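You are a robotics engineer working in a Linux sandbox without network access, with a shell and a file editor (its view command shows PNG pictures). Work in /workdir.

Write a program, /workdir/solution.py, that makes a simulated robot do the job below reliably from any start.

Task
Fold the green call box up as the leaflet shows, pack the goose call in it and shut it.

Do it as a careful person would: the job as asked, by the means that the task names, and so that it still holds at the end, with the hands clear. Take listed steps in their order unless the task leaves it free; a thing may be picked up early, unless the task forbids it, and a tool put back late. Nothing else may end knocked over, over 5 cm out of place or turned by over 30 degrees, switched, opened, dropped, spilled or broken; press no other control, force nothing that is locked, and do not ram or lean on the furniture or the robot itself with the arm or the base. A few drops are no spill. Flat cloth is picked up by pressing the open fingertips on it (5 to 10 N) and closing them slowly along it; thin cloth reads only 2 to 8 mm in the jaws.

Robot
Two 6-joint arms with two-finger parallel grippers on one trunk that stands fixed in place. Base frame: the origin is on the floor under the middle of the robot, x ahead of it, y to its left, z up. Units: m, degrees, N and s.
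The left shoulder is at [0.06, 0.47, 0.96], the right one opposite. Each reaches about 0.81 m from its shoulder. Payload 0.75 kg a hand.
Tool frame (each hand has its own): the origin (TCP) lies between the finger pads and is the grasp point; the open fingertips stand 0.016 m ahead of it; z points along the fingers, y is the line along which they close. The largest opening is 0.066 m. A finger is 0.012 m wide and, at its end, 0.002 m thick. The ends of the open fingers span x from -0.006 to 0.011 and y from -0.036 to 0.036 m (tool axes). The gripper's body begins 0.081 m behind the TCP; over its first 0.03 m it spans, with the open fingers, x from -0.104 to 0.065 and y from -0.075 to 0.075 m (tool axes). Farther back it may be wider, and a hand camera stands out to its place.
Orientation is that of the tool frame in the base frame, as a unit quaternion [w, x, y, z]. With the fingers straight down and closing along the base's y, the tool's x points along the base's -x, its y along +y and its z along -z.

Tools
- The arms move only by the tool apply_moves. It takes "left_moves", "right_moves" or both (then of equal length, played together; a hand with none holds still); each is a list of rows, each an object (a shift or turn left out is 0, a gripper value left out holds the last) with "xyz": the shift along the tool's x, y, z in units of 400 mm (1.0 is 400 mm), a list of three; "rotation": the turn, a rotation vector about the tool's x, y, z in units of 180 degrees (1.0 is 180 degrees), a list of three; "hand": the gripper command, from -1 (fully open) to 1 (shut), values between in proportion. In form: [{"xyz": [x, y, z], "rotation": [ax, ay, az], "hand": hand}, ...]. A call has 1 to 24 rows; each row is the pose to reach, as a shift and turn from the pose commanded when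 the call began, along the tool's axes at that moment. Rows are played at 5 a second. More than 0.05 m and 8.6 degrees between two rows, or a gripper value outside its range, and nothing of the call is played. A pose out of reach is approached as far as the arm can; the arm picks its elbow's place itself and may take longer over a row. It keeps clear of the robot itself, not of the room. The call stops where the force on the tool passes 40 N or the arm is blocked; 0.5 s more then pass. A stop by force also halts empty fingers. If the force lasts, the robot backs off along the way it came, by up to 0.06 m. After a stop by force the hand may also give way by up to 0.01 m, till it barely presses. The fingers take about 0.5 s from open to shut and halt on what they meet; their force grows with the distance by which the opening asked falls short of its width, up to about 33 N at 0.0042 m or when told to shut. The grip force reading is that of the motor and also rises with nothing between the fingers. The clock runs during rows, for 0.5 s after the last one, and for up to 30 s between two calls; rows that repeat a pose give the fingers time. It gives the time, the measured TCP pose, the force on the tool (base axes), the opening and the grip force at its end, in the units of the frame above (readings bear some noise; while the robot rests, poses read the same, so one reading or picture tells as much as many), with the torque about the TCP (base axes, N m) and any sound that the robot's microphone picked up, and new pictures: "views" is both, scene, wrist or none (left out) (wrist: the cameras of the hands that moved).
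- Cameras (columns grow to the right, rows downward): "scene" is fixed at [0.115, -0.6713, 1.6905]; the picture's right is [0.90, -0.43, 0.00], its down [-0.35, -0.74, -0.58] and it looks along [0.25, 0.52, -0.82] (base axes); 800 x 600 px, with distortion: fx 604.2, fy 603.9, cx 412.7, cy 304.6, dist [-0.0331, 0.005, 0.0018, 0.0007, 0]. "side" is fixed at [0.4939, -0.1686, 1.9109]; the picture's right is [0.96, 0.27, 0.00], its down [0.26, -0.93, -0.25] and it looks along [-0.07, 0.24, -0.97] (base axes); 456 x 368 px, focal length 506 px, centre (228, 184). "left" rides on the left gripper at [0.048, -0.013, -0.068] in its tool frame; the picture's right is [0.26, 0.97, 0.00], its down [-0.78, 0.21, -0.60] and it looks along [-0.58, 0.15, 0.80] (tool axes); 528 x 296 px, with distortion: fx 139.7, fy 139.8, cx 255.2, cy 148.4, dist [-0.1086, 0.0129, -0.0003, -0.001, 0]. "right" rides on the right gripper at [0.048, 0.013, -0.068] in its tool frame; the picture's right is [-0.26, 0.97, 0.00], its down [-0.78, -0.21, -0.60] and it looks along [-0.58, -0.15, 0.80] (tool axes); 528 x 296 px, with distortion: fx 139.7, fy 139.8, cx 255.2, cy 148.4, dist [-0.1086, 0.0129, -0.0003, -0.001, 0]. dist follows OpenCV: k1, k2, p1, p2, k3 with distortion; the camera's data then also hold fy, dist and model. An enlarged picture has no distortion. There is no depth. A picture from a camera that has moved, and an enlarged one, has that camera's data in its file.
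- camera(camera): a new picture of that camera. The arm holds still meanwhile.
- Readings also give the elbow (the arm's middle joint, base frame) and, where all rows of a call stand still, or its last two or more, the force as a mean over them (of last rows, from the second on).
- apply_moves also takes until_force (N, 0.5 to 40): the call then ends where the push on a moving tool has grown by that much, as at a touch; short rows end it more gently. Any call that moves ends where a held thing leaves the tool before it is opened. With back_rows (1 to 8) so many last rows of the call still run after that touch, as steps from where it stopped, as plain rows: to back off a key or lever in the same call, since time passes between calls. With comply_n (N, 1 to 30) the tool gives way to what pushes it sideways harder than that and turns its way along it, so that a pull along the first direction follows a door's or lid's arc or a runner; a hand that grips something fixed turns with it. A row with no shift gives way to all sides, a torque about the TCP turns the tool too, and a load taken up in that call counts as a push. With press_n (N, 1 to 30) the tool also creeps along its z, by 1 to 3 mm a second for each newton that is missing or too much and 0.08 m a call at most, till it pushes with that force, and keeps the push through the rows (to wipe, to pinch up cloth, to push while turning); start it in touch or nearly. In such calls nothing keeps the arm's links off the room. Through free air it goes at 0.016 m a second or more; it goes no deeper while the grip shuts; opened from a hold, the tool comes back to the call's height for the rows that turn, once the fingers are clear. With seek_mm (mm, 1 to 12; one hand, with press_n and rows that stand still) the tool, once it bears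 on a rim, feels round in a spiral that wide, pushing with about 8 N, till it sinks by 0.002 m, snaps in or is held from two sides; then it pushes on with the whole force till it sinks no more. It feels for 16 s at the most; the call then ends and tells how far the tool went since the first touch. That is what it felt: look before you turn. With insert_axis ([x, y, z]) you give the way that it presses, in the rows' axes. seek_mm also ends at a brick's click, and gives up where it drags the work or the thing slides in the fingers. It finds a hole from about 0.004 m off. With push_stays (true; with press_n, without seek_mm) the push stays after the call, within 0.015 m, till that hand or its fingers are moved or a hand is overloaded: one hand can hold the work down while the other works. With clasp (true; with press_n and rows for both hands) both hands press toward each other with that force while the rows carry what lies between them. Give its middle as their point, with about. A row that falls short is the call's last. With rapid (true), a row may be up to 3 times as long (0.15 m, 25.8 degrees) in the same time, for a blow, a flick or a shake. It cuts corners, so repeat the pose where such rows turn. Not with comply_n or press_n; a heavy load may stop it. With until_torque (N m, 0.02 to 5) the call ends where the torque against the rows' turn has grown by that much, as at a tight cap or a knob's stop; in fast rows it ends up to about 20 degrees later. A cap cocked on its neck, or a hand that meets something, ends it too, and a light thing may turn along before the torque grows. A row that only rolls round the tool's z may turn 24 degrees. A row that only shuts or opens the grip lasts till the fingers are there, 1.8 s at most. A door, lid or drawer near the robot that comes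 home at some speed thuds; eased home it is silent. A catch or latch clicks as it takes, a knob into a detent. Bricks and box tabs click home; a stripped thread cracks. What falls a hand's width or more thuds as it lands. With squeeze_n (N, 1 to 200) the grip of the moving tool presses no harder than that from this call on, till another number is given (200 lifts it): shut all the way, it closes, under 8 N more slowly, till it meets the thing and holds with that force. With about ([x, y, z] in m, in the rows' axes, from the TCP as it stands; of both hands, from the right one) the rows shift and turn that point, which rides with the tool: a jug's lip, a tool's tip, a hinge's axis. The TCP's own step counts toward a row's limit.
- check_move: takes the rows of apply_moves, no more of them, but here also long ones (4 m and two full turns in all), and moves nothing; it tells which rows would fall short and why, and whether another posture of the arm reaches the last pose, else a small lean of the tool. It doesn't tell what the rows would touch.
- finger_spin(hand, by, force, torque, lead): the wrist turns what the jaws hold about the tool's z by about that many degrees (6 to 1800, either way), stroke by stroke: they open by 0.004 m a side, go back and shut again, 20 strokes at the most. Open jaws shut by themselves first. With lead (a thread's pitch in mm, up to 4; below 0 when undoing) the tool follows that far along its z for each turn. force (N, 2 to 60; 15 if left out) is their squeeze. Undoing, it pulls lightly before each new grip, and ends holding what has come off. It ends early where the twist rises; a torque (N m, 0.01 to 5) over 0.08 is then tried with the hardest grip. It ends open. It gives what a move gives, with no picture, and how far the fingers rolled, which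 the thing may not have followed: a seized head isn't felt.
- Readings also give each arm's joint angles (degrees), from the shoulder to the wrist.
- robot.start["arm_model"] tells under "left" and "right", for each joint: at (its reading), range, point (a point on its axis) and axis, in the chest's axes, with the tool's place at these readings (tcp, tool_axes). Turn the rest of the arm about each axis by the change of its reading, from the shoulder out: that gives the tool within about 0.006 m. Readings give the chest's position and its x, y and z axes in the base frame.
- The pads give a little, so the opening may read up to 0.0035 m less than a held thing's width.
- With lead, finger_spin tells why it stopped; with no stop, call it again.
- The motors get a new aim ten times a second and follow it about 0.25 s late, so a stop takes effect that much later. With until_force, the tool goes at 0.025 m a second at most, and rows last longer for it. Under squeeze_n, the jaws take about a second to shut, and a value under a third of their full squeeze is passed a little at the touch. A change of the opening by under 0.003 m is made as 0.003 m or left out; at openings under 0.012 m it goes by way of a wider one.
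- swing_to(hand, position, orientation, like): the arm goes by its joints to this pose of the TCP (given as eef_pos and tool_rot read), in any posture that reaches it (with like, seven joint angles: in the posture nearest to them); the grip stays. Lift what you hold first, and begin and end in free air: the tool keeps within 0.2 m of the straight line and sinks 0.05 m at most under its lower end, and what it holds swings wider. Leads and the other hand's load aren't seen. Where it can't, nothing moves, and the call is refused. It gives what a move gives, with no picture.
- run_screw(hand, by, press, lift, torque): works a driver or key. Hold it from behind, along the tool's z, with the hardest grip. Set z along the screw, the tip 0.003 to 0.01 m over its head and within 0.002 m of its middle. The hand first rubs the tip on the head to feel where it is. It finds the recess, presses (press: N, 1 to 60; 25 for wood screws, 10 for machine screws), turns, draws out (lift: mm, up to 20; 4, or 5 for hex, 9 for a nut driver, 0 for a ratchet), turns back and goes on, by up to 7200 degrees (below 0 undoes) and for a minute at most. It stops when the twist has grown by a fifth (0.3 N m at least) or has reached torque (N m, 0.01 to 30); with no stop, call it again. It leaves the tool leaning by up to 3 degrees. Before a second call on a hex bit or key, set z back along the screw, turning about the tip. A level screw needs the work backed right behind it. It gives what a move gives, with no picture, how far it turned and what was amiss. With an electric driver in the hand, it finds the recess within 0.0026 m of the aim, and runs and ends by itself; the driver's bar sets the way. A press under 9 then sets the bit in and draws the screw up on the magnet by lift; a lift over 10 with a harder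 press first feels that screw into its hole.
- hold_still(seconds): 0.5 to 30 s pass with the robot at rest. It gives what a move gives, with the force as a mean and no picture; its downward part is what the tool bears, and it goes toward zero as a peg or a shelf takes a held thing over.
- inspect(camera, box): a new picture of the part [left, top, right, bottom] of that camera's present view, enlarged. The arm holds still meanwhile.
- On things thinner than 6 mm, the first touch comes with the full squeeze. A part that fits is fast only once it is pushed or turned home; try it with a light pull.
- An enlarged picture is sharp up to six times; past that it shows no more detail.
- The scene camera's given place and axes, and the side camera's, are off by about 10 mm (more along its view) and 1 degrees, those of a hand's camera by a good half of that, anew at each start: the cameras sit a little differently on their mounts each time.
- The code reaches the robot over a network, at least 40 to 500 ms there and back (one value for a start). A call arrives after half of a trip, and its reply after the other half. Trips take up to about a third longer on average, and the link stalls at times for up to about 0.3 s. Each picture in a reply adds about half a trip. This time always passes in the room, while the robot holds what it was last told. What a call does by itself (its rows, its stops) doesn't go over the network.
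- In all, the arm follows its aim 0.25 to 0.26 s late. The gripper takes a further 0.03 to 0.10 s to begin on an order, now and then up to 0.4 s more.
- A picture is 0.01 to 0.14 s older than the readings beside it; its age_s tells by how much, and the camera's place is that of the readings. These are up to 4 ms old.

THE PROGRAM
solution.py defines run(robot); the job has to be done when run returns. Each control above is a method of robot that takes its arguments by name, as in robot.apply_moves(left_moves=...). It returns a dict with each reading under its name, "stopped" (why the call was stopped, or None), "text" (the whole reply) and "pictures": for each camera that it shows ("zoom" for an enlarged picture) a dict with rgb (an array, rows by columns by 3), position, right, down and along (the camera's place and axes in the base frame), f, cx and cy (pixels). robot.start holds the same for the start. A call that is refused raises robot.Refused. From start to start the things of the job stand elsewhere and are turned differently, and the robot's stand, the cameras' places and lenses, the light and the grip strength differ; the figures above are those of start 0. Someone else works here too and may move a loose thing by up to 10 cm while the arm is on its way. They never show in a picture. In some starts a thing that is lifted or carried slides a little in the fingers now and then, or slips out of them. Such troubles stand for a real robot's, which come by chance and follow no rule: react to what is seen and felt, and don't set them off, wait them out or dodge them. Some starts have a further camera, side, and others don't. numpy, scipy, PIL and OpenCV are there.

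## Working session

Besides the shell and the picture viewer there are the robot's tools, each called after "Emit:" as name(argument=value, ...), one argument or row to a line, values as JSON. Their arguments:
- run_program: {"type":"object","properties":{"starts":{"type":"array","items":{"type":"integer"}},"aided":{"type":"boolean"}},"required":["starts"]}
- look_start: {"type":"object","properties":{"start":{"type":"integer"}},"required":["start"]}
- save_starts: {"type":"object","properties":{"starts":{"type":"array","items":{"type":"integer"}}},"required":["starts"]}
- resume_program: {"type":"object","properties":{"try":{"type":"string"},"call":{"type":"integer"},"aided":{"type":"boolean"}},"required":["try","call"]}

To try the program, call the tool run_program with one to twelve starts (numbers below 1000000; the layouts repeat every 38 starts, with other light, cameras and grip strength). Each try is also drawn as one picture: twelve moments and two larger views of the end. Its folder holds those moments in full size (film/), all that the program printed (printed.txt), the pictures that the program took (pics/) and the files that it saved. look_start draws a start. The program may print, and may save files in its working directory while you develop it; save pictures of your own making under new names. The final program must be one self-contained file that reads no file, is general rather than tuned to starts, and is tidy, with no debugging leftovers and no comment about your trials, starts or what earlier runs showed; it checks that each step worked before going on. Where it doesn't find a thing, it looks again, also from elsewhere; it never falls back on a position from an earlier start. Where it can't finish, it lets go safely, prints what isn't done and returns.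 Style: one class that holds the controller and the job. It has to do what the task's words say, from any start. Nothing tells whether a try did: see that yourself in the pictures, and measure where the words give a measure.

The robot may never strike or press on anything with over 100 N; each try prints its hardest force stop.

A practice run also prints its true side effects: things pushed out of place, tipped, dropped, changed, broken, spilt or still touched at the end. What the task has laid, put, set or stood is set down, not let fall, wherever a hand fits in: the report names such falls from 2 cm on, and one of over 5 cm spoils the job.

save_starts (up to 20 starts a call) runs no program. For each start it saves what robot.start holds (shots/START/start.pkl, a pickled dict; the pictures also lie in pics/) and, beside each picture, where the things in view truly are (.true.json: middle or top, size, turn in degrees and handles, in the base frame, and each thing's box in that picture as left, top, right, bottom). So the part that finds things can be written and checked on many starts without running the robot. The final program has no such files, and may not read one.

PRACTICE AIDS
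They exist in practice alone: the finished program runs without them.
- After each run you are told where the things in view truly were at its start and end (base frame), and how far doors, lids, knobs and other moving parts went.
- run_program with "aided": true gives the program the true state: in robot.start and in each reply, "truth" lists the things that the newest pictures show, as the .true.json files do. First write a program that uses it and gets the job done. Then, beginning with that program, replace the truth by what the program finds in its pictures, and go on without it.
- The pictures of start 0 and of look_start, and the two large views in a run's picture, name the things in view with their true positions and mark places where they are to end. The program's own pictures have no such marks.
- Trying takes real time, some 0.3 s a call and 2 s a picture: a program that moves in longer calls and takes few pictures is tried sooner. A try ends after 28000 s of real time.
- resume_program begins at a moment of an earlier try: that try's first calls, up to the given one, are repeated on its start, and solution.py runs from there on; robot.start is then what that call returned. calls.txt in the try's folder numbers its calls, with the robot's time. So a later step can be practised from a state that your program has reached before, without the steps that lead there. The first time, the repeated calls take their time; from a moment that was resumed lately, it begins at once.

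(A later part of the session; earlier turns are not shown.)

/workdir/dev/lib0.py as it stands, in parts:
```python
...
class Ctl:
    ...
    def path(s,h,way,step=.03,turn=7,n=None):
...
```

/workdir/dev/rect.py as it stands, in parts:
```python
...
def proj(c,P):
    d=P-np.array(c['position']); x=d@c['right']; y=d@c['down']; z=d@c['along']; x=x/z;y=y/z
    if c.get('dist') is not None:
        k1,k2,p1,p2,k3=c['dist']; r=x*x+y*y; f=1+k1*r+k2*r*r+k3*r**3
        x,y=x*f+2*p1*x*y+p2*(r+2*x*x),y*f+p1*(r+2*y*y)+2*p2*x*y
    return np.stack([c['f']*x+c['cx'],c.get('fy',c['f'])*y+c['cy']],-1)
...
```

```bash
cd /workdir; R=$(ls -d runs/* | tail -1); cat $R/out.txt | sed 's/gap [0-9.]*//'
```

```text
free #119 l err [1.1 1.0 0.3] F [10 -3 -5]  Li=0.4 Lo=52.5 Lt=0.4 Rbe=0.2 | 353 42 742 -1
120 #120 l err [1.6 3.1 -0.3] F [-7 6 5]  Li=0.9 Lo=115.7 Lt=0.4 Rbe=0.2 | 353 42 742 -1
15s #122 l err [3.3 1.5 -0.2] F [-4 3 4]  Li=0.9 Lo=117.5 Lt=0.4 Rbe=0.2 | 354 42 742 -1
rel #123 l err [0.1 -0.2 0.6] F [9 -4 -7]  Li=0.8 Lo=65.0 Lt=0.5 Rbe=0.2 Rw=0.2 | 354 42 742 0
5s #124 l err [-1.3 0.3 0.7] F [7 -2 -6]  Li=0.8 Lo=65.0 Lt=0.5 Rbe=0.2 Rw=0.2 | 354 42 742 0
150 #125 l err [2.4 3.5 2.8] F [-11 10 14]  Li=0.8 Lo=141.2 Lt=0.2 Rbe=0.2 Rw=0.2 | 355 39 741 0
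rel #126 l err [-0.1 0.7 -0.4] F [10 -4 -6]  Li=0.7 Lo=71.3 Lt=0.2 Rbe=0.2 Rw=0.2 | 355 39 742 0
165 #127 l err [6.6 -0.5 13.1] F [-12 15 25]  Lbe=0.3 Lfe=0.3 Li=0.7 Lo=142.3 Lt=-0.3 Lid=0.2 Rbe=0.3 Rw=0.2 Ro=0.2 | 361 29 741 2
172 #128 l err [8.5 -2.5 18.9] F [-16 18 31]  Lbe=0.8 Lfe=0.3 Li=0.7 Lo=142.5 Lt=-0.3 Lid=0.2 Rbe=0.3 Rw=0.3 | 363 26 741 2
STOP 129 stopped in row 2 (left hand): the force on the tool passed its limit at 40 N (the readings are from after the stop); the commanded pose is now the measured one []
178 #129 l err [0.0 0.0 0.0] F [-1 2 3]  Lbe=0.8 Lfe=0.3 Li=0.7 Lo=141.1 Lt=-0.3 Rbe=0.3 Rw=0.3 | 364 24 741 2
184 #130 l err [12.8 -9.5 28.5] F [-11 13 27]  Lbe=1.0 Lfe=0.3 Li=0.6 Lo=142.2 Lt=-0.2 Rbe=0.7 Rw=0.5 Ro=0.4 | 368 16 741 3
rel #132 l err [2.3 -2.4 6.4] F [9 -4 -6]  Lbe=1.0 Lfe=0.3 Li=0.4 Lo=82.6 Rbe=0.7 Rw=0.5 Ro=0.3 | 367 15 742 3
10s #133 l err [0.9 -2.0 6.7] F [6 -3 -5]  Lbe=1.0 Lfe=0.3 Li=0.4 Lo=82.6 Rbe=0.7 Rw=0.5 Ro=0.3 | 367 15 742 3
```

```bash
cd /workdir && ls dev runs && cat dev/ctl.py && cat dev/dbg.py && cat dev/mk.py
```

```text
dev:
cal1.py
cal2.py
ctl.py
dbg.py
e1.py
e2.py
e3.py
e4.py
e5.py
e6.py
e7.py
fr1.py
geo.py
kin.py
lib0.py
mk.py
mont.py
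rect.py
rect2.py
tile.py
vis0.py

runs:
003_start10
004_start26
005_start8
006_start8
007_start8
008_start8
009_start8
010_start8
011_start8
import numpy as np, json, pickle, time
import cv2
from scipy.spatial.transform import Rotation as Rot
from scipy.ndimage import map_coordinates
from scipy.optimize import least_squares

HANDS=('left','right')
SIDE={'left':1,'right':-1}
SHOULDER={h:np.array([60.,470.*SIDE[h],960.]) for h in HANDS}
UPPER=np.array([59.55,0,300.]); FORE=300.; WRIST=199.7
TOOL0=np.array([[0,0,1.],[0,1,0],[-1,0,0]])
def unit(v):
    v=np.asarray(v,float); return v/np.linalg.norm(v)
def cosd(a): return np.cos(np.radians(a))
def sind(a): return np.sin(np.radians(a))
def Rz(a): c,s=cosd(a),sind(a); return np.array([[c,-s,0],[s,c,0],[0,0,1.]])
def Ry(a): c,s=cosd(a),sind(a); return np.array([[c,0,s],[0,1,0],[-s,0,c]])
def Rx(a): c,s=cosd(a),sind(a); return np.array([[1,0,0],[0,c,-s],[0,s,c]])
def rotv(v): return Rot.from_rotvec(np.asarray(v,float),degrees=True).as_matrix()
def logR(R): return Rot.from_matrix(R).as_rotvec(degrees=True)
def frame(z,y):
    z=unit(z); y=np.asarray(y,float); y=unit(y-z*(y@z)); return np.column_stack([np.cross(y,z),y,z])
DOWN=frame([0,0,-1],[0,1,0])
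def fk(h,q,links=False):
    s=-SIDE[h]
    R=Rz(s*q[0])@Ry(q[1]); e=SHOULDER[h]+R@UPPER
    R=R@Ry(q[2]-90); w=e+FORE*R[:,0]
    R=R@Rx(s*q[3])@Ry(q[4])@Rx(s*q[5])
    return (w+WRIST*R[:,0],R@TOOL0)+((e,w) if links else ())
def ik(h,p,R,near):
    s=-SIDE[h]; w=p-WRIST*R[:,2]-SHOULDER[h]
    a=np.degrees(np.arctan2(w[1],w[0])); r=np.hypot(w[0],w[1]); d=np.hypot(r,w[2]); L=np.linalg.norm(UPPER)
    if d>L+FORE-.1: return None
    el=np.degrees(np.arctan2(w[2],r)+np.arccos((L*L+d*d-FORE**2)/(2*L*d)))
    q1=90-el-np.degrees(np.arctan2(UPPER[0],UPPER[2]))
    pitch=np.degrees(np.arctan2(L*sind(el)-w[2],r-L*cosd(el)))
    M=(Rz(a)@Ry(pitch)).T@R@TOOL0.T
    out=[]
    for g in(1,-1):
        q=np.r_[s*a,q1,pitch-q1+90,np.degrees([s*np.arctan2(g*M[1,0],-g*M[2,0]),g*np.arccos(np.clip(M[0,0],-1,1)),s*np.arctan2(g*M[0,1],g*M[0,2])])]
        out.append(near+(q-near+180)%360-180)
    return min(out,key=lambda q:np.abs(q-near).sum())
def weight(h,q):
    p,R,e,w=fk(h,q,True); S=SHOULDER[h]; out=unit(np.r_[(w-S)[:2],0])
    M=[(.8,S+.7*(e-S)),(.32,e+.35*(w-e)),(.41,e+.88*(w-e)),(.12,w+50*R[:,2]),(.85,p+R@[-18,0,-95])]
    return sum(m*(x-S)@out for m,x in M)*.00981, sum(m*(x-e)@out for m,x in M[1:])*.00981
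def tip(P,R,gap=0,side=0):
    return (np.asarray(P,float)-R@[2.5,side*(gap/2+1),16],R,gap)

class Ctl:
    def __init__(s,robot):
        s.r=robot; s.last=robot.start; s.n=0; s.log=[]
        s.off={h:np.zeros(6) for h in HANDS}
        s.cmd={h:s.read(h) for h in HANDS}
        s.goal={h:s.read(h)+(66.,) for h in HANDS}
        s.way={h:np.zeros(6) for h in HANDS}
        s.drag={h:np.array([[-.1,.02,.02,-.3,-.4,-.25],[.12,.225,.3,.3,.1,.25]]) for h in HANDS}
    def read(s,h):
        q=s.last[h+'_tool_rot']; return 1000*np.array(s.last[h+'_eef_pos']),Rot.from_quat(list(q[1:])+[q[0]]).as_matrix()
    def joints(s,h):
        q=np.delete(np.array(s.last[h+'_joint angles'],float),2); p=s.read(h)[0]
        J=np.column_stack([(fk(h,q+.01*e)[0]-fk(h,q)[0])/.01 for e in np.eye(6)])
        return q+J.T@np.linalg.solve(J@J.T+2*np.eye(3),p-fk(h,q)[0])
    def pose(s,h): return fk(h,s.joints(h)+s.off[h])
    def call(s,name,**k):
        r=getattr(s.r,name)(**k); s.n+=1
        if 'left_eef_pos' in r: s.last=r
        s.log.append((s.n,name,{a:b for a,b in k.items() if not a.endswith('moves')},{a:b for a,b in r.items() if a!='pictures'},dict(s.cmd),dict(s.goal),dict(way=dict(s.way),off=dict(s.off))))
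        return r
    def lag(s,h,q,way):
        g=np.ones(6); g[1:3]=weight(h,q); a,b=s.drag[h]
        return g*((a+b)/2+way*(a-b)/2)
    def swing(s,h,p,R,like=None):
        q=Rot.from_matrix(R).as_quat(); k={} if like is None else dict(like=[float(x) for x in np.insert(like,2,0)])
        s.call('swing_to',hand=h,position=(np.asarray(p)/1000).tolist(),orientation=[float(q[i]) for i in(3,0,1,2)],**k)
        s.cmd[h]=(np.asarray(p,float),R); s.goal[h]=s.pose(h)+(s.goal[h][2],); s.way[h]=np.zeros(6)
    def move(s,step=30,turn=7,**k):
        ways={h:k.pop(h) for h in HANDS if h in k}
        n=max(map(len,ways.values())); path={h:[] for h in ways}; cur={h:s.goal[h] for h in ways}
        for i in range(n):
            nxt={}; m=1
            for h,w in ways.items():
                x=(list(w[i])+[None]*3)[:3] if i<len(w) else [None]*3
                nxt[h]=tuple(b if a is None else a for a,b in zip(x,cur[h]))
                m=max(m,np.linalg.norm(nxt[h][0]-cur[h][0])/step,np.linalg.norm(logR(cur[h][1].T@nxt[h][1]))/turn)
            m=int(np.ceil(m-1e-6))
            for h in ways:
                (p0,R0,g0),(p1,R1,g1)=cur[h],nxt[h]; v=logR(R0.T@R1)
                path[h]+=[(p0+t*(p1-p0),R0@rotv(t*v),g0+t*(g1-g0)) for t in np.arange(1,m+1)/m]
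            cur=nxt
        rows={}
        for h,P in path.items():
            q=s.joints(h); held=q.copy(); way=s.way[h].copy(); rows[h]=[]
            for j,(p,R,g) in enumerate(P):
                q1=ik(h,p,R,q+s.off[h])
                if q1 is None: raise RuntimeError('out of reach %s %s'%(h,p))
                q1=q1-s.off[h]; moved=np.abs(q1-held)>.06
                way=np.where(moved,np.sign(q1-held),way); held=np.where(moved,q1,held)
                if j==0: rows[h].append(fk(h,q-s.lag(h,q,way))+(s.goal[h][2],way,s.goal[h]) if np.linalg.norm(s.pose(h)[0]-s.goal[h][0])<2.5 else None)
                q=q1; rows[h].append(fk(h,q-s.lag(h,q,way))+(g,way,(p,R,g)))
        if step>=15 or any(r[0] is None for r in rows.values()): rows={h:r[1:] for h,r in rows.items()}
        return s.play(rows,**k)
    def play(s,rows,**k):
        out={h:[] for h in rows}; prev={h:s.cmd[h] for h in rows}
        for i in range(len(next(iter(rows.values())))):
            m=int(max(1,*[np.ceil(max(np.linalg.norm(r[i][0]-prev[h][0])/49,np.linalg.norm(logR(prev[h][1].T@r[i][1]))/8.5)) for h,r in rows.items()]))
            for h,r in rows.items():
                p0,R0=prev[h]; p1,R1=r[i][:2]; v=logR(R0.T@R1)
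                out[h]+=[(p0+t*(p1-p0),R0@rotv(t*v))+r[i][2:] for t in np.arange(1,m+1)/m]; prev[h]=p1,R1
        n=len(next(iter(out.values())))
        for i in range(0,n,24):
            a={}
            for h,P in out.items():
                p0,R0=s.cmd[h]; P=P[i:i+24]
                a[h+'_moves']=[dict(xyz=(R0.T@(r[0]-p0)/400).tolist(),rotation=(logR(R0.T@r[1])/180).tolist(),hand=float(np.clip(1-r[2]/33,-1,1))) for r in P]
                s.cmd[h]=P[-1][:2]; s.way[h]=P[-1][3]; s.goal[h]=P[-1][4]
            r=s.call('apply_moves',**a,**{x:y for x,y in k.items() if x!='views' or i+24>=n})
            if r['stopped'] or 'out of reach' in r['text']:
                say('STOP',s.n,r['stopped'],[l for l in r['text'].split('\n') if 'reach' in l])
                for h in out: s.cmd[h]=s.read(h); s.goal[h]=s.pose(h)+(s.goal[h][2],); s.way[h]=np.zeros(6)
                break
        return r
    def settle(s,*hands,tol=.8,tries=3):
        for _ in range(tries):
            rows={}
            for h in hands:
                p,R,g=s.goal[h]
                if np.linalg.norm(tip(s.pose(h)[0],s.pose(h)[1])[0]-tip(p,R)[0])<tol: continue
                q=s.joints(h); d=ik(h,p,R,q+s.off[h])-s.off[h]-q; qc=ik(h,*s.cmd[h],q); way=s.way[h].copy()
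                for j in range(6):
                    if abs(d[j])<(.04,.04,.06,.2,.15,.3)[j]: continue
                    if np.sign(d[j])==way[j]: qc[j]+=d[j]
                    else: way[j]=np.sign(d[j]); qc[j]=q[j]+d[j]-s.lag(h,q,way)[j]
                rows[h]=[fk(h,qc)+(g,way,s.goal[h])]
            if not rows: return
            s.play(rows)
_out=open('out.txt','w')
def say(*a): print(*a,file=_out,flush=True)
SHORT={'front wall':'F','back wall':'B','lid':'Lid','tuck flap':'T'}
for a in('left','right'):
    for n,k in(('front ear','fe'),('back ear','be'),('outer wall','o'),('wall top','t'),('inner wall','i'),('lid wing','w')): SHORT[a+' '+n]=a[0].upper()+k
def angles(r):
    T={t['name']:t for t in r.get('truth',[])}
    o=' '.join('%s=%.0f'%(SHORT[n[15:]],t['now']) for n,t in sorted(T.items()) if 'now' in t and abs(t['now'])>.6)
    b=T.get('green call box')
    if b: o+=' | %d %d %d %d'%(*np.round(1000*np.array(b['centre'])),b['yaw']+90)+(' tilt %s'%b['tilt'] if b['tilt'] else '')
    return o
def truebox(r):
    b=[t for t in r['truth'] if t['name']=='green call box'][0]
    return np.array([1000*b['centre'][0],1000*b['centre'][1],740.]),Rz(b['yaw']+90)
def zoom(s,cam,P,size):
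    c=s.r.start['pictures'][cam]; d=np.asarray(P)/1000-c['position']; z=d@c['along']
    u=c['cx']+c['f']*(d@c['right'])/z; v=c['cy']+c['f']*(d@c['down'])/z; w=c['f']*size/z/2000
    H,W=c['rgb'].shape[:2]; hh=w*H/W
    u=np.clip(u,w,W-w); v=np.clip(v,hh,H-hh)
    return s.call('inspect',camera=cam,box=[int(u-w),int(v-hh),int(u+w),int(v+hh)])
def fmt(v,k=1): return '['+' '.join('%.*f'%(k,x) for x in v)+']'
def st(c,h,tag=''):
    p,R=c.pose(h); g=c.goal[h]; L=c.last
    say(tag,'#%d'%c.n,h[0],'err',fmt(p-g[0]),'F',fmt(L[h+'_wrist_force'],0),'gap %.1f'%(1000*L[h+'_finger_gap']),angles(L),*[l for l in L['text'].split('\n') if 'sound' in l or 'heard' in l])
def save(s): pickle.dump(s.log,open('log.pkl','wb'))
def angles(r):
    T={t['name']:t for t in r.get('truth',[])}
    o=' '.join('%s=%.1f'%(SHORT[n[15:]],t['now']) for n,t in sorted(T.items()) if 'now' in t and abs(t['now'])>.15)
    b=T.get('green call box')
    if b: o+=' | %d %d %d %d'%(*np.round(1000*np.array(b['centre'])),b['yaw']+90)+(' tilt %s'%b['tilt'] if b['tilt'] else '')
    return o
def chain(r,a='left'):
    T={t['name'][15:]:t.get('now') for t in r.get('truth',[])}
    A=np.cumsum([T.get(a+' '+n) or 0 for n in('outer wall','wall top','inner wall')]); L=np.array([61,6.8,58.2])
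    return np.array([98.3+L@cosd(A),1.5+L@sind(A)]),A[-1]
import sys,pickle,base64,zlib,glob,os
# mk.py exp.py [run call]
src=''.join(open('dev/'+f).read() for f in('ctl.py','dbg.py'))
if len(sys.argv)>2:
    run=glob.glob('runs/'+sys.argv[2]+'*')[0]; L=pickle.load(open(run+'/log.pkl','rb')); l=[l for l in L if l[0]==int(sys.argv[3])][0]
    S=dict(cmd=l[4],goal=l[5],n=l[0]); 
    if len(l)>6: S.update(l[6])
    src+='STATE=%r\n'%base64.b64encode(zlib.compress(pickle.dumps(S))).decode()
else: src+='STATE=None\n'
src+='''
def restore(c):
    import base64,zlib
    if STATE: c.__dict__.update(pickle.loads(zlib.decompress(base64.b64decode(STATE))))
'''
open('solution.py','w').write(src+open('dev/'+sys.argv[1]).read())
```

View /workdir/start0/pics/000_scene.png

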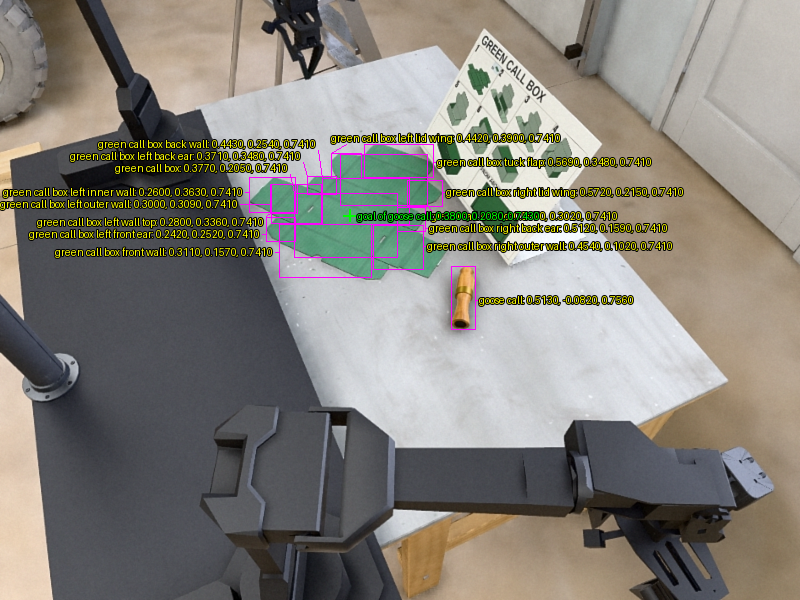

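```bash
cd /workdir && cat dev/e7.py && cat dev/vis0.py && cat dev/cal2.py && cat dev/rect.py && cat dev/tile.py && ls runs/003_start10/pics | head -50
```

```text
def run(robot):
    c=Ctl(robot); restore(c); o,B=truebox(robot.start); t0=time.time()
    W=lambda u,v,w:o+B@np.array([u,v,w])
    Rr=B@Rx(25)@DOWN; Rl=B@Rx(-40)@DOWN
    c.move(right=[tip(W(0,-45,20),Rr),tip(W(110,-70,20),Rr),tip(W(110,-70,-2),Rr)],left=[tip(W(25,225,110),Rl,30,1),tip(W(0,225,110),Rl,0,1)]); st(c,'left','free')
    P=lambda a,r=108:tip(W(0,98+r*cosd(a)+3*sind(a),1.5+r*sind(a)-3*cosd(a)),Rl,0,0)
    c.move(left=[P(45,115),P(70,100),P(90,60),P(105,50),P(120,50)],step=15); st(c,'left',120)
    c.call('camera',camera='left')
    c.call('hold_still',seconds=15); st(c,'left','15s')
    back=[P(100,50),P(90,70),P(70,110),P(50,125),P(45,135)]
    c.move(left=back,step=15); st(c,'left','rel')
    c.call('hold_still',seconds=5); st(c,'left','5s')
    c.move(left=[P(70,100),P(90,60),P(105,50),P(120,50),P(135,50),P(150,50)],step=15); st(c,'left',150)
    c.move(left=[P(120,50)]+back,step=15); st(c,'left','rel')
    c.move(left=[P(70,100),P(90,60),P(105,50),P(120,50),P(135,50),P(150,50),P(165,50)],step=15); st(c,'left',165)
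    for a in (172,178,184): c.move(left=[P(a,50)],step=4); st(c,'left',a)
    c.call('camera',camera='left')
    c.move(left=[P(150,50),P(120,50)]+back,step=15); st(c,'left','rel')
    c.call('hold_still',seconds=10); st(c,'left','10s')
    save(c)
import numpy as np, cv2, json, pickle, glob
from scipy.spatial.transform import Rotation as Rot
from scipy.ndimage import map_coordinates
from scipy.optimize import least_squares
HALF=[(-112,10.5),(-112,95),(-110,95),(-108.5,117),(-95.5,141.8),(-57,141.8),None,(52.7,143),(52.7,159.3),(48.6,159.3),(48.3,166),(45.6,224.3),(10,224.3),None,(-10,224.3),(-45.6,224.3),(-48.3,166),(-48.6,159.3),(-52.7,159.3),(-52.7,143),None,
 (57,141.8),(95.5,141.8),(108.5,117),(110,95),None,(116,93),(120.5,104),(128,115),(141,127),(156.5,138.3),(187,138.3),(204.5,87),(212,87),(212,82),(244,82),(253,80),(260,75),(264.5,68),(266,60),(266,0)]
def outline(step=4.):
    P=[];N=[]
    for a,b in zip(HALF,HALF[1:]):
        if a is None or b is None: continue
        a,b=np.array(a,float),np.array(b,float); L=np.linalg.norm(b-a)
        if L<7: continue
        n=max(1,int((L-5)/step)); 
        for t in (np.linspace(2.5,L-2.5,n+1) if L>12 else [L/2]):
            p=a+(b-a)*t/L; d=(b-a)/L
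            for s in(1,-1): P.append([p[0],s*p[1],3.]); N.append([d[0],s*d[1],0])
    return np.array(P)/1000,np.array(N)
def inside_mask():
    pts=[(-112,0)]+[p for p in HALF[:6]]+[(-52.7,143),(-52.7,159.3),(-48.6,159.3),(-45.6,224.3),(45.6,224.3),(48.6,159.3),(52.7,159.3),(52.7,143)]+[p for p in HALF[21:] if p]
    return np.array(pts+[(u,-v) for u,v in pts[::-1]],np.float32)
POLY=inside_mask()
OP,OT=outline()
ON=np.c_[OT[:,1],-OT[:,0],0*OT[:,0]]
for i in range(len(OP)):
    q=(OP[i]+.0015*ON[i])*1000
    if cv2.pointPolygonTest(POLY,(float(q[0]),float(q[1])),False)>0: ON[i]*=-1
def camR(c): return np.column_stack([c['right'],c['down'],c['along']])
def pix(c,X):
    x=X[...,0]/X[...,2]; y=X[...,1]/X[...,2]
    if c.get('dist') is not None:
        k1,k2,p1,p2,k3=c['dist']; r=x*x+y*y; f=1+k1*r+k2*r*r+k3*r**3
        x,y=x*f+2*p1*x*y+p2*(r+2*x*x),y*f+p1*(r+2*y*y)+2*p2*x*y
    return np.stack([c['f']*x+c['cx'],c.get('fy',c['f'])*y+c['cy']],-1)
def green(rgb):
    a=rgb.astype(np.float32); return a[...,1]-.7*a[...,0]-.3*a[...,2]
def edges(c,G,V,Rc,pc,P,N,reach,off=-.5):
    X=(P-pc)@Rc; ok=(X[:,2]>.03)&(np.hypot(X[:,0],X[:,1])<2.3*X[:,2])
    idx=np.where(ok)[0]; X=X[ok]; uv=pix(c,X)
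    T=np.cross(N[ok],[0,0,1]); t=pix(c,X+1e-3*T@Rc)-uv; t/=np.linalg.norm(t,axis=1)[:,None]; n=np.c_[t[:,1],-t[:,0]]
    n*=np.sign(((pix(c,X+1e-3*N[ok]@Rc)-uv)*n).sum(1))[:,None]
    s=np.arange(-reach-4,reach+4.01,.5)
    S=uv[:,None]+s[None,:,None]*n[:,None]+off
    g=map_coordinates(G,[S[...,1],S[...,0]],order=1,cval=np.nan); v=map_coordinates(V,[S[...,1],S[...,0]],order=1,cval=np.nan)
    out=[]
    for k in range(len(idx)):
        d=g[k,:-6]-g[k,6:]; d=np.nan_to_num(d[5:-5],nan=-1); j=np.argmax(d)+8
        if d.max()<12 or j<8 or j>len(s)-9: continue
        hi,lo=g[k,j-8:j-4].mean(),g[k,j+5:j+9].mean()
        if not(hi-lo>18) or not v[k,j+5:j+9].mean()>.9*v[k,j-8:j-4].mean(): continue
        e=s[j-5]-.25+.5*np.clip((g[k,j-5:j+6]-lo)/(hi-lo),-.2,1.2).sum()
        out.append((idx[k],*(uv[k]+e*n[k]),*n[k]))
    return np.array(out).reshape(-1,5)
def fitcam(c,rgb,o,B,reaches=(16,10,5,3,2)):
    G=cv2.GaussianBlur(green(rgb),(0,0),.6); V=rgb.astype(np.float32).mean(2)
    P=o+OP@B.T; N=ON@B.T; R0=camR(c); p0=np.array(c['position']); x=np.zeros(6)
    get=lambda x:(Rot.from_rotvec(x[:3]).as_matrix()@R0,p0+x[3:])
    for reach in reaches:
        E=edges(c,G,V,*get(x),P,N,reach)
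        if len(E)<20: return None
        i=E[:,0].astype(int)
        def res(x):
            R,p=get(x); return np.r_[((pix(c,(P[i]-p)@R)-E[:,1:3])*E[:,3:]).sum(1),x[:3]/.05*reach/4,x[3:]/.01*reach/4]
        r=least_squares(res,x,loss='cauchy',f_scale=max(.5,reach/4),x_scale=[1,1,1,.2,.2,.2]); x=r.x
    return get(x),E,r.fun[:-6],np.sqrt(np.diag(np.linalg.inv(r.jac.T@r.jac)))*.4
import sys; sys.path.insert(0,'dev')
from vis0 import *; from kin import *
D=pickle.load(open(sys.argv[1]+'/cal.pkl','rb'))
def axes(h,q):
    q=np.radians(q); s=SG[h]; A=[];P=[]
    A.append([0,0,s]);P.append(SH[h]); R=Rz(s*q[0]); A.append(R[:,1]);P.append(SH[h]); R=R@Ry(q[1]); e=SH[h]+R@[.05955,0,.3]
    A.append(R[:,1]);P.append(e); R=R@Ry(q[2]-np.pi/2); w=e+R@[.3,0,0]; A.append(s*R[:,0]);P.append(w); R=R@Rx(s*q[3]); A.append(R[:,1]);P.append(w); R=R@Ry(q[4]); A.append(s*R[:,0]);P.append(w)
    return np.array(A,float),np.array(P)
def grav(h,q):
    p,R,e,w=fk(h,q,True); A,P=axes(h,q)
    M=[(1,.8,SH[h]+.7*(e-SH[h])),(2,.32,e+.35*(w-e)),(3,.41,e+.88*(w-e)),(4,.12,w+.05*R[:,2]),(5,.85,p+R@[-.018,0,-.095])]
    return np.array([sum(A[j]@np.cross(x-P[j],[0,0,-9.81*m]) for k,m,x in M if k>=j) for j in range(6)])
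for h in('left','right'):
    S=[d for d in D if d['h']==h]
    for d in S:
        d['q']=min(ik(h,d['pt'],d['Rt']),key=lambda q:np.abs(q-d['q']).sum()); d['g']=grav(h,d['q'])
        d['e']=d['q']-min(ik(h,*d['cmd']),key=lambda q:np.abs(q-d['q']).sum())
    def model(x,d,mode):
        q=d['q']+x[:6]
        if mode>0: q=q+x[12:18]*d['g']
        if mode>1: q=q+x[18:24]*np.tanh(d['g']/.02)
        if mode>2: q=q+x[24:30]*d['e']
        p,R=fk(h,q); pc=d['Rt'].T@(np.array(d['c']['position'])-d['pt']); Rc=d['Rt'].T@camR(d['c'])
        return p+R@(pc+x[6:9]/1000),R@Rot.from_rotvec(np.radians(x[9:12])).as_matrix()@Rc
    def res(x,mode):
        o=[]
        for d in S:
            p,R=model(x,d,mode); dR=d['Rc']@R.T; tip=d['pt']+d['Rt']@[0,0,.016]
            o+=[(d['pc']+dR@(tip-p)-tip)*1000,np.degrees(Rot.from_matrix(dR).as_rotvec())*3]
        return np.r_[np.concatenate(o),x[:9]/10,x[9:]/3]
    for mode in range(4):
        r=least_squares(res,np.zeros(30),args=(mode,)); e=r.fun[:-30].reshape(-1,6)
        print(h,mode,'rms',np.round(np.sqrt((e**2).mean(0))/[1,1,1,3,3,3],2)); print('   ',*[np.round(r.x[i:i+6],2) for i in range(0,12+6*mode,6)])
import json,cv2,numpy as np,pickle,sys
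def cam(j):
    j=json.load(open(j)); return j
def proj(c,P):
    d=P-np.array(c['position']); x=d@c['right']; y=d@c['down']; z=d@c['along']; x=x/z;y=y/z
    if c.get('dist') is not None:
        k1,k2,p1,p2,k3=c['dist']; r=x*x+y*y; f=1+k1*r+k2*r*r+k3*r**3
        x,y=x*f+2*p1*x*y+p2*(r+2*x*x),y*f+p1*(r+2*y*y)+2*p2*x*y
    return np.stack([c['f']*x+c['cx'],c.get('fy',c['f'])*y+c['cy']],-1)
if __name__=='__main__':
    ims=[]
    for s in range(38):
        d=pickle.load(open(f'shots/{s}/start.pkl','rb'))
        X,Y=np.meshgrid(np.arange(.95,-.05,-.004),np.arange(.55,-.55,-.004),indexing='ij')
        P=np.stack([X,Y,X*0+.742],-1)
        c=d['pictures']['side']; uv=proj(c,P).astype(np.float32)
        im=cv2.remap(c['rgb'],uv[...,0],uv[...,1],cv2.INTER_LINEAR)
        for x in (.2,.4,.6,.8): cv2.line(im,(0,int((.95-x)/.004)),(8,int((.95-x)/.004)),(255,0,0),1); cv2.line(im,(133,int((.95-x)/.004)),(141,int((.95-x)/.004)),(255,0,0),1)
        cv2.putText(im,str(s),(5,25),0,0.7,(255,0,0),2); ims.append(im)
    while len(ims)%7: ims.append(ims[0]*0)
    cv2.imwrite('out/a.png',np.vstack([np.hstack(ims[i:i+7]) for i in range(0,len(ims),7)])[...,::-1])
import sys,cv2,numpy as np
# tile.py out cols width files...
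out,cols,w=sys.argv[1],int(sys.argv[2]),int(sys.argv[3]); ims=[]
gam=1.0; fs=sys.argv[4:]
if fs[0].startswith('g='): gam=float(fs[0][2:]); fs=fs[1:]
for f in fs:
    im=cv2.imread(f); h=int(im.shape[0]*w/im.shape[1]); im=cv2.resize(im,(w,h),interpolation=cv2.INTER_AREA if w<im.shape[1] else cv2.INTER_CUBIC)
    im=(255*(im/255.)**gam).astype(np.uint8)
    cv2.putText(im,f.split('/')[-1][:-4],(3,14),0,.5,(0,0,255),1); ims.append(im)
H=max(i.shape[0] for i in ims); ims=[np.vstack([i,np.zeros((H-i.shape[0],w,3),np.uint8)]) for i in ims]
while len(ims)%cols: ims.append(np.zeros_like(ims[0]))
cv2.imwrite(out,np.vstack([np.hstack(ims[i:i+cols]) for i in range(0,len(ims),cols)]))
000_left.json
000_left.png
000_right.json
000_right.png
000_scene.json
000_scene.png
000_side.json
000_side.png
001_zoom.json
001_zoom.png
002_zoom.json
002_zoom.png
003_zoom.json
003_zoom.png
004_zoom.json
004_zoom.png
005_zoom.json
005_zoom.png
006_zoom.json
006_zoom.png
007_zoom.json
007_zoom.png
008_zoom.json
008_zoom.png
009_zoom.json
009_zoom.png
010_zoom.json
010_zoom.png
011_zoom.json
011_zoom.png
```

```bash
cd /workdir && cat shots/8/pics/000_scene.true.json | head -c 5000; ls /workdir; python -c "
import pickle
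s=pickle.load(open('shots/8/start.pkl','rb'))
print(s.keys()); print(s['text'][:3000])"
```

```text
{"time_s": 0.0, "things": [{"name": "green call box", "centre": [0.348, 0.035, 0.741], "size": [0.196, 0.103, 0.003], "yaw": -90.0, "tilt": 0, "foot_top_z": [0.74, 0.743], "box": [398, 332, 506, 457]}, {"name": "goose call", "centre": [0.434, -0.28, 0.756], "size": [0.132, 0.032, 0.032], "yaw": -23.0, "tilt": 0, "foot_top_z": [0.74, 0.772], "box": [422, 221, 490, 252]}, {"name": "green call box inside", "top": [0.352, 0.035, 0.743], "size": [0.152, 0.076], "yaw": -90.0}, {"name": "green call box left outer wall", "centre": [0.348, 0.164, 0.741], "moves": "turns", "axis": [1.0, 0.0, 0.0], "pivot": [0.348, 0.133, 0.741], "now": -0.0, "shut_open": [90.0, 0.0], "box": [381, 435, 472, 497]}, {"name": "green call box left front ear", "centre": [0.267, 0.153, 0.741], "handles": [[0.271, 0.169, 0.741]], "moves": "turns", "axis": [1.0, 0.0, 0.0], "pivot": [0.265, 0.13, 0.741], "now": -0.0, "shut_open": [90.0, 0.0], "box": [467, 454, 517, 495]}, {"name": "green call box left wall top", "centre": [0.348, 0.198, 0.741], "moves": "turns", "axis": [1.0, 0.0, 0.0], "pivot": [0.348, 0.194, 0.741], "now": -0.0, "shut_open": [90.0, 0.0], "box": [383, 474, 458, 500]}, {"name": "green call box left back ear", "centre": [0.428, 0.152, 0.741], "handles": [[0.424, 0.169, 0.741]], "moves": "turns", "axis": [1.0, 0.0, 0.0], "pivot": [0.43, 0.13, 0.741], "now": 0.0, "shut_open": [90.0, 0.0], "box": [353, 421, 397, 462]}, {"name": "green call box front wall", "centre": [0.266, 0.035, 0.741], "moves": "turns", "axis": [0.0, 1.0, 0.0], "pivot": [0.296, 0.035, 0.741], "now": 0.0, "shut_open": [90.0, 0.0], "box": [473, 349, 545, 468]}, {"name": "green call box left inner wall", "centre": [0.348, 0.231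, 0.741], "handles": [[0.348, 0.253, 0.741]], "moves": "turns", "axis": [1.0, 0.0, 0.0], "pivot": [0.348, 0.201, 0.741], "now": -0.0, "shut_open": [90.0, 0.0], "box": [369, 479, 457, 544]}, {"name": "green call box right inner wall", "centre": [0.347, -0.161, 0.741], "handles": [[0.347, -0.183, 0.741]], "moves": "turns", "axis": [-1.0, 0.0, 0.0], "pivot": [0.347, -0.131, 0.741], "now": -0.0, "shut_open": [90.0, 0.0], "box": [454, 282, 519, 316]}, {"name": "green call box right wall top", "centre": [0.347, -0.128, 0.741], "moves": "turns", "axis": [-1.0, 0.0, 0.0], "pivot": [0.347, -0.124, 0.741], "now": -0.0, "shut_open": [90.0, 0.0], "box": [453, 303, 513, 319]}, {"name": "green call box back wall", "centre": [0.43, 0.035, 0.741], "moves": "turns", "axis": [0.0, -1.0, 0.0], "pivot": [0.399, 0.035, 0.741], "now": -0.0, "shut_open": [90.0, 0.0], "box": [357, 324, 440, 434]}, {"name": "green call box right outer wall", "centre": [0.347, -0.094, 0.741], "moves": "turns", "axis": [-1.0, 0.0, 0.0], "pivot": [0.347, -0.063, 0.741], "now": -0.0, "shut_open": [90.0, 0.0], "box": [440, 305, 515, 348]}, {"name": "green call box right front ear", "centre": [0.267, -0.082, 0.741], "handles": [[0.271, -0.099, 0.741]], "moves": "turns", "axis": [-1.0, 0.0, 0.0], "pivot": [0.265, -0.06, 0.741], "now": -0.0, "shut_open": [90.0, 0.0], "box": [507, 328, 545, 358]}, {"name": "green call box left lid wing", "centre": [0.51, 0.144, 0.741], "handles": [[0.52, 0.166, 0.741]], "moves": "turns", "axis": [1.0, 0.0, 0.0], "pivot": [0.508, 0.122, 0.741], "now": 0.0, "shut_open": [90.0, 0.0], "box": [294, 400, 357, 439]}, {"name": "green call box right back ear", "centre": [0.428, -0.083, 0.741], "handles": [[0.424, -0.1, 0.741]], "moves": "turns", "axis": [-1.0, 0.0, 0.0], "pivot": [0.43, -0.06, 0.741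], "now": 0.0, "shut_open": [90.0, 0.0], "box": [404, 306, 441, 333]}]}dev
out
pics
runs
shots
solution.py
start0
dict_keys(['stopped', 'text', 'time', 'left_eef_pos', 'left_tool_rot', 'left_wrist_force', 'left_torque', 'left_finger_gap', 'left_gripper_force', 'left_joint angles', 'left_elbow', 'right_eef_pos', 'right_tool_rot', 'right_wrist_force', 'right_torque', 'right_finger_gap', 'right_gripper_force', 'right_joint angles', 'right_elbow', 'chest position', 'chest axes', 'pictures', 'arm_model'])
time: 0.0
left_eef_pos: [0.331, 0.1226, 1.0139]
left_tool_rot: [-0.005, 0.002, 1.0, 0.007]
left_wrist_force: [0.5, -0.2, -0.5]
left_torque: [0.02, 0.02, 0.04]
left_finger_gap: 0.0659
left_gripper_force: 0.0
left_joint angles: [52.0, 16.9, 0.0, 76.1, 0.0, 87.9, 51.7]
left_elbow: [0.149, 0.356, 1.23]
right_eef_pos: [0.3156, -0.1583, 1.0391]
right_tool_rot: [-0.004, -0.003, 1.0, -0.006]
right_wrist_force: [0.1, -1.0, -0.1]
right_torque: [0.02, 0.05, 0.0]
right_finger_gap: 0.0659
right_gripper_force: 0.1
right_joint angles: [50.6, 9.1, 0.0, 82.4, 0.0, 89.4, 50.3]
right_elbow: [0.1271, -0.3881, 1.2469]
chest position: [0.0, -0.0002, 0.96]
chest axes: [[1.0, 0.0, 0.0], [0.0, 1.0, 0.0], [0.0, 0.0, 1.0]]
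```

```bash
cd /workdir && ls out runs/011_start8 runs/011_start8/film runs/004_start26/pics && cat runs/011_start8/printed.txt | head -30 && python dev/tile.py out/t.png 4 400 runs/003_start10/pics/0*_zoom.png
```

```text
out:
a.png
l1.png
l2.png
l3.png
mont0.png
mont1.png
mont2.png
mont3.png

runs/004_start26/pics:
000_left.json
000_left.png
000_right.json
000_right.png
000_scene.json
000_scene.png
000_side.json
000_side.png
002_left.json
002_left.png
003_zoom.json
003_zoom.png
004_zoom.json
004_zoom.png
005_left.json
005_left.png
007_zoom.json
007_zoom.png
008_zoom.json
008_zoom.png
009_left.json
009_left.png
010_zoom.json
010_zoom.png
011_zoom.json
011_zoom.png
012_left.json
012_left.png
014_zoom.json
014_zoom.png
015_zoom.json
015_zoom.png
016_left.json
016_left.png
017_zoom.json
017_zoom.png
018_zoom.json
018_zoom.png
019_left.json
019_left.png
021_zoom.json
021_zoom.png
023_right.json
023_right.png
026_right.json
026_right.png
027_right.json
027_right.png

runs/011_start8:
calls.txt
film
film.png
log.pkl
out.txt
pics
printed.txt
solution.py

runs/011_start8/film:
00_95s.png
01_101s.png
02_112s.png
03_119s.png
04_128s.png
05_144s.png
06_153s.png
07_177s.png
08_200s.png
09_212s.png
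10_240s.png
11_240s.png
```

View /workdir/out/t.png

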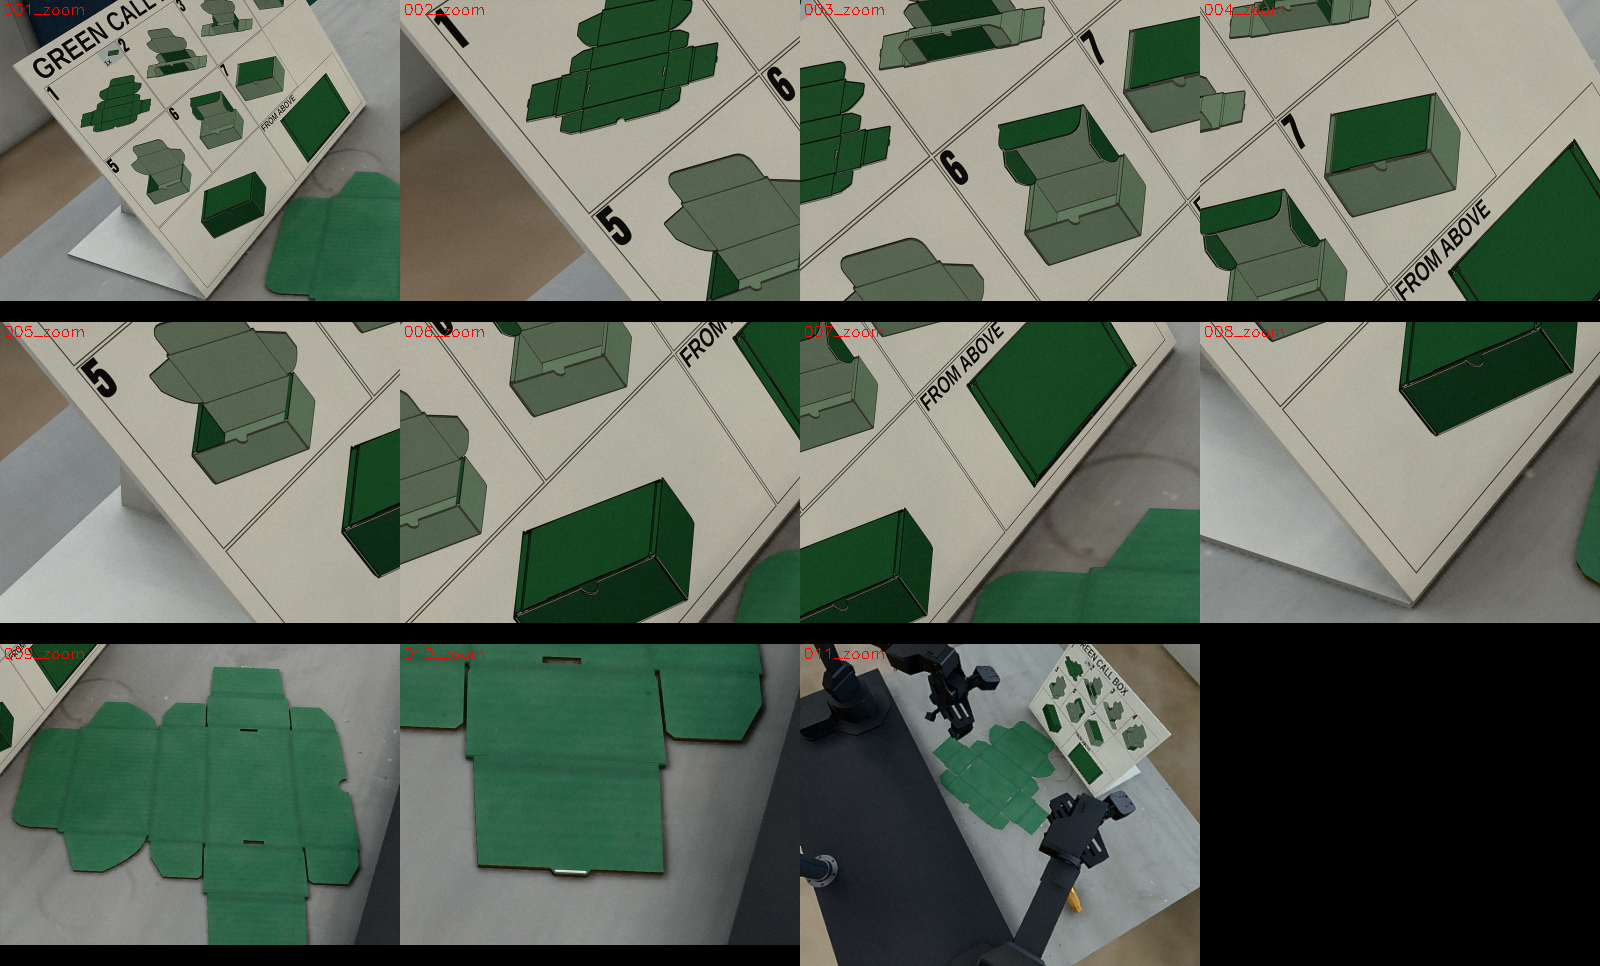

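```bash
cd /workdir && cat > dev/lay.py <<'E'
import sys; sys.path.insert(0,'dev')
from rect import *; from vis0 import POLY
ims=[]; k=.004
for s in range(38):
    d=pickle.load(open(f'shots/{s}/start.pkl','rb'))
    X,Y=np.meshgrid(np.arange(.95,.05,-k),np.arange(.5,-.55,-k),indexing='ij')
    P=np.stack([X,Y,X*0+.742],-1)
    c=d['pictures']['side']; uv=proj(c,P).astype(np.float32)
    im=cv2.remap(c['rgb'],uv[...,0],uv[...,1],cv2.INTER_LINEAR)
    im=(255*(im/255.)**.75).astype(np.uint8)
    Q=POLY/1000+[.33,0]; q=np.c_[(.5-Q[:,1])/k,(.95-Q[:,0])/k]
    cv2.polylines(im,[np.round(q).astype(np.int32)],True,(255,255,0),1)
    cv2.putText(im,str(s),(5,25),0,0.7,(255,0,0),2); ims.append(im)
while len(ims)%7: ims.append(ims[0]*0)
cv2.imwrite('out/a.png',np.vstack([np.hstack(ims[i:i+7]) for i in range(0,len(ims),7)])[...,::-1])
E
python dev/lay.py
```

```text
(no output)
```

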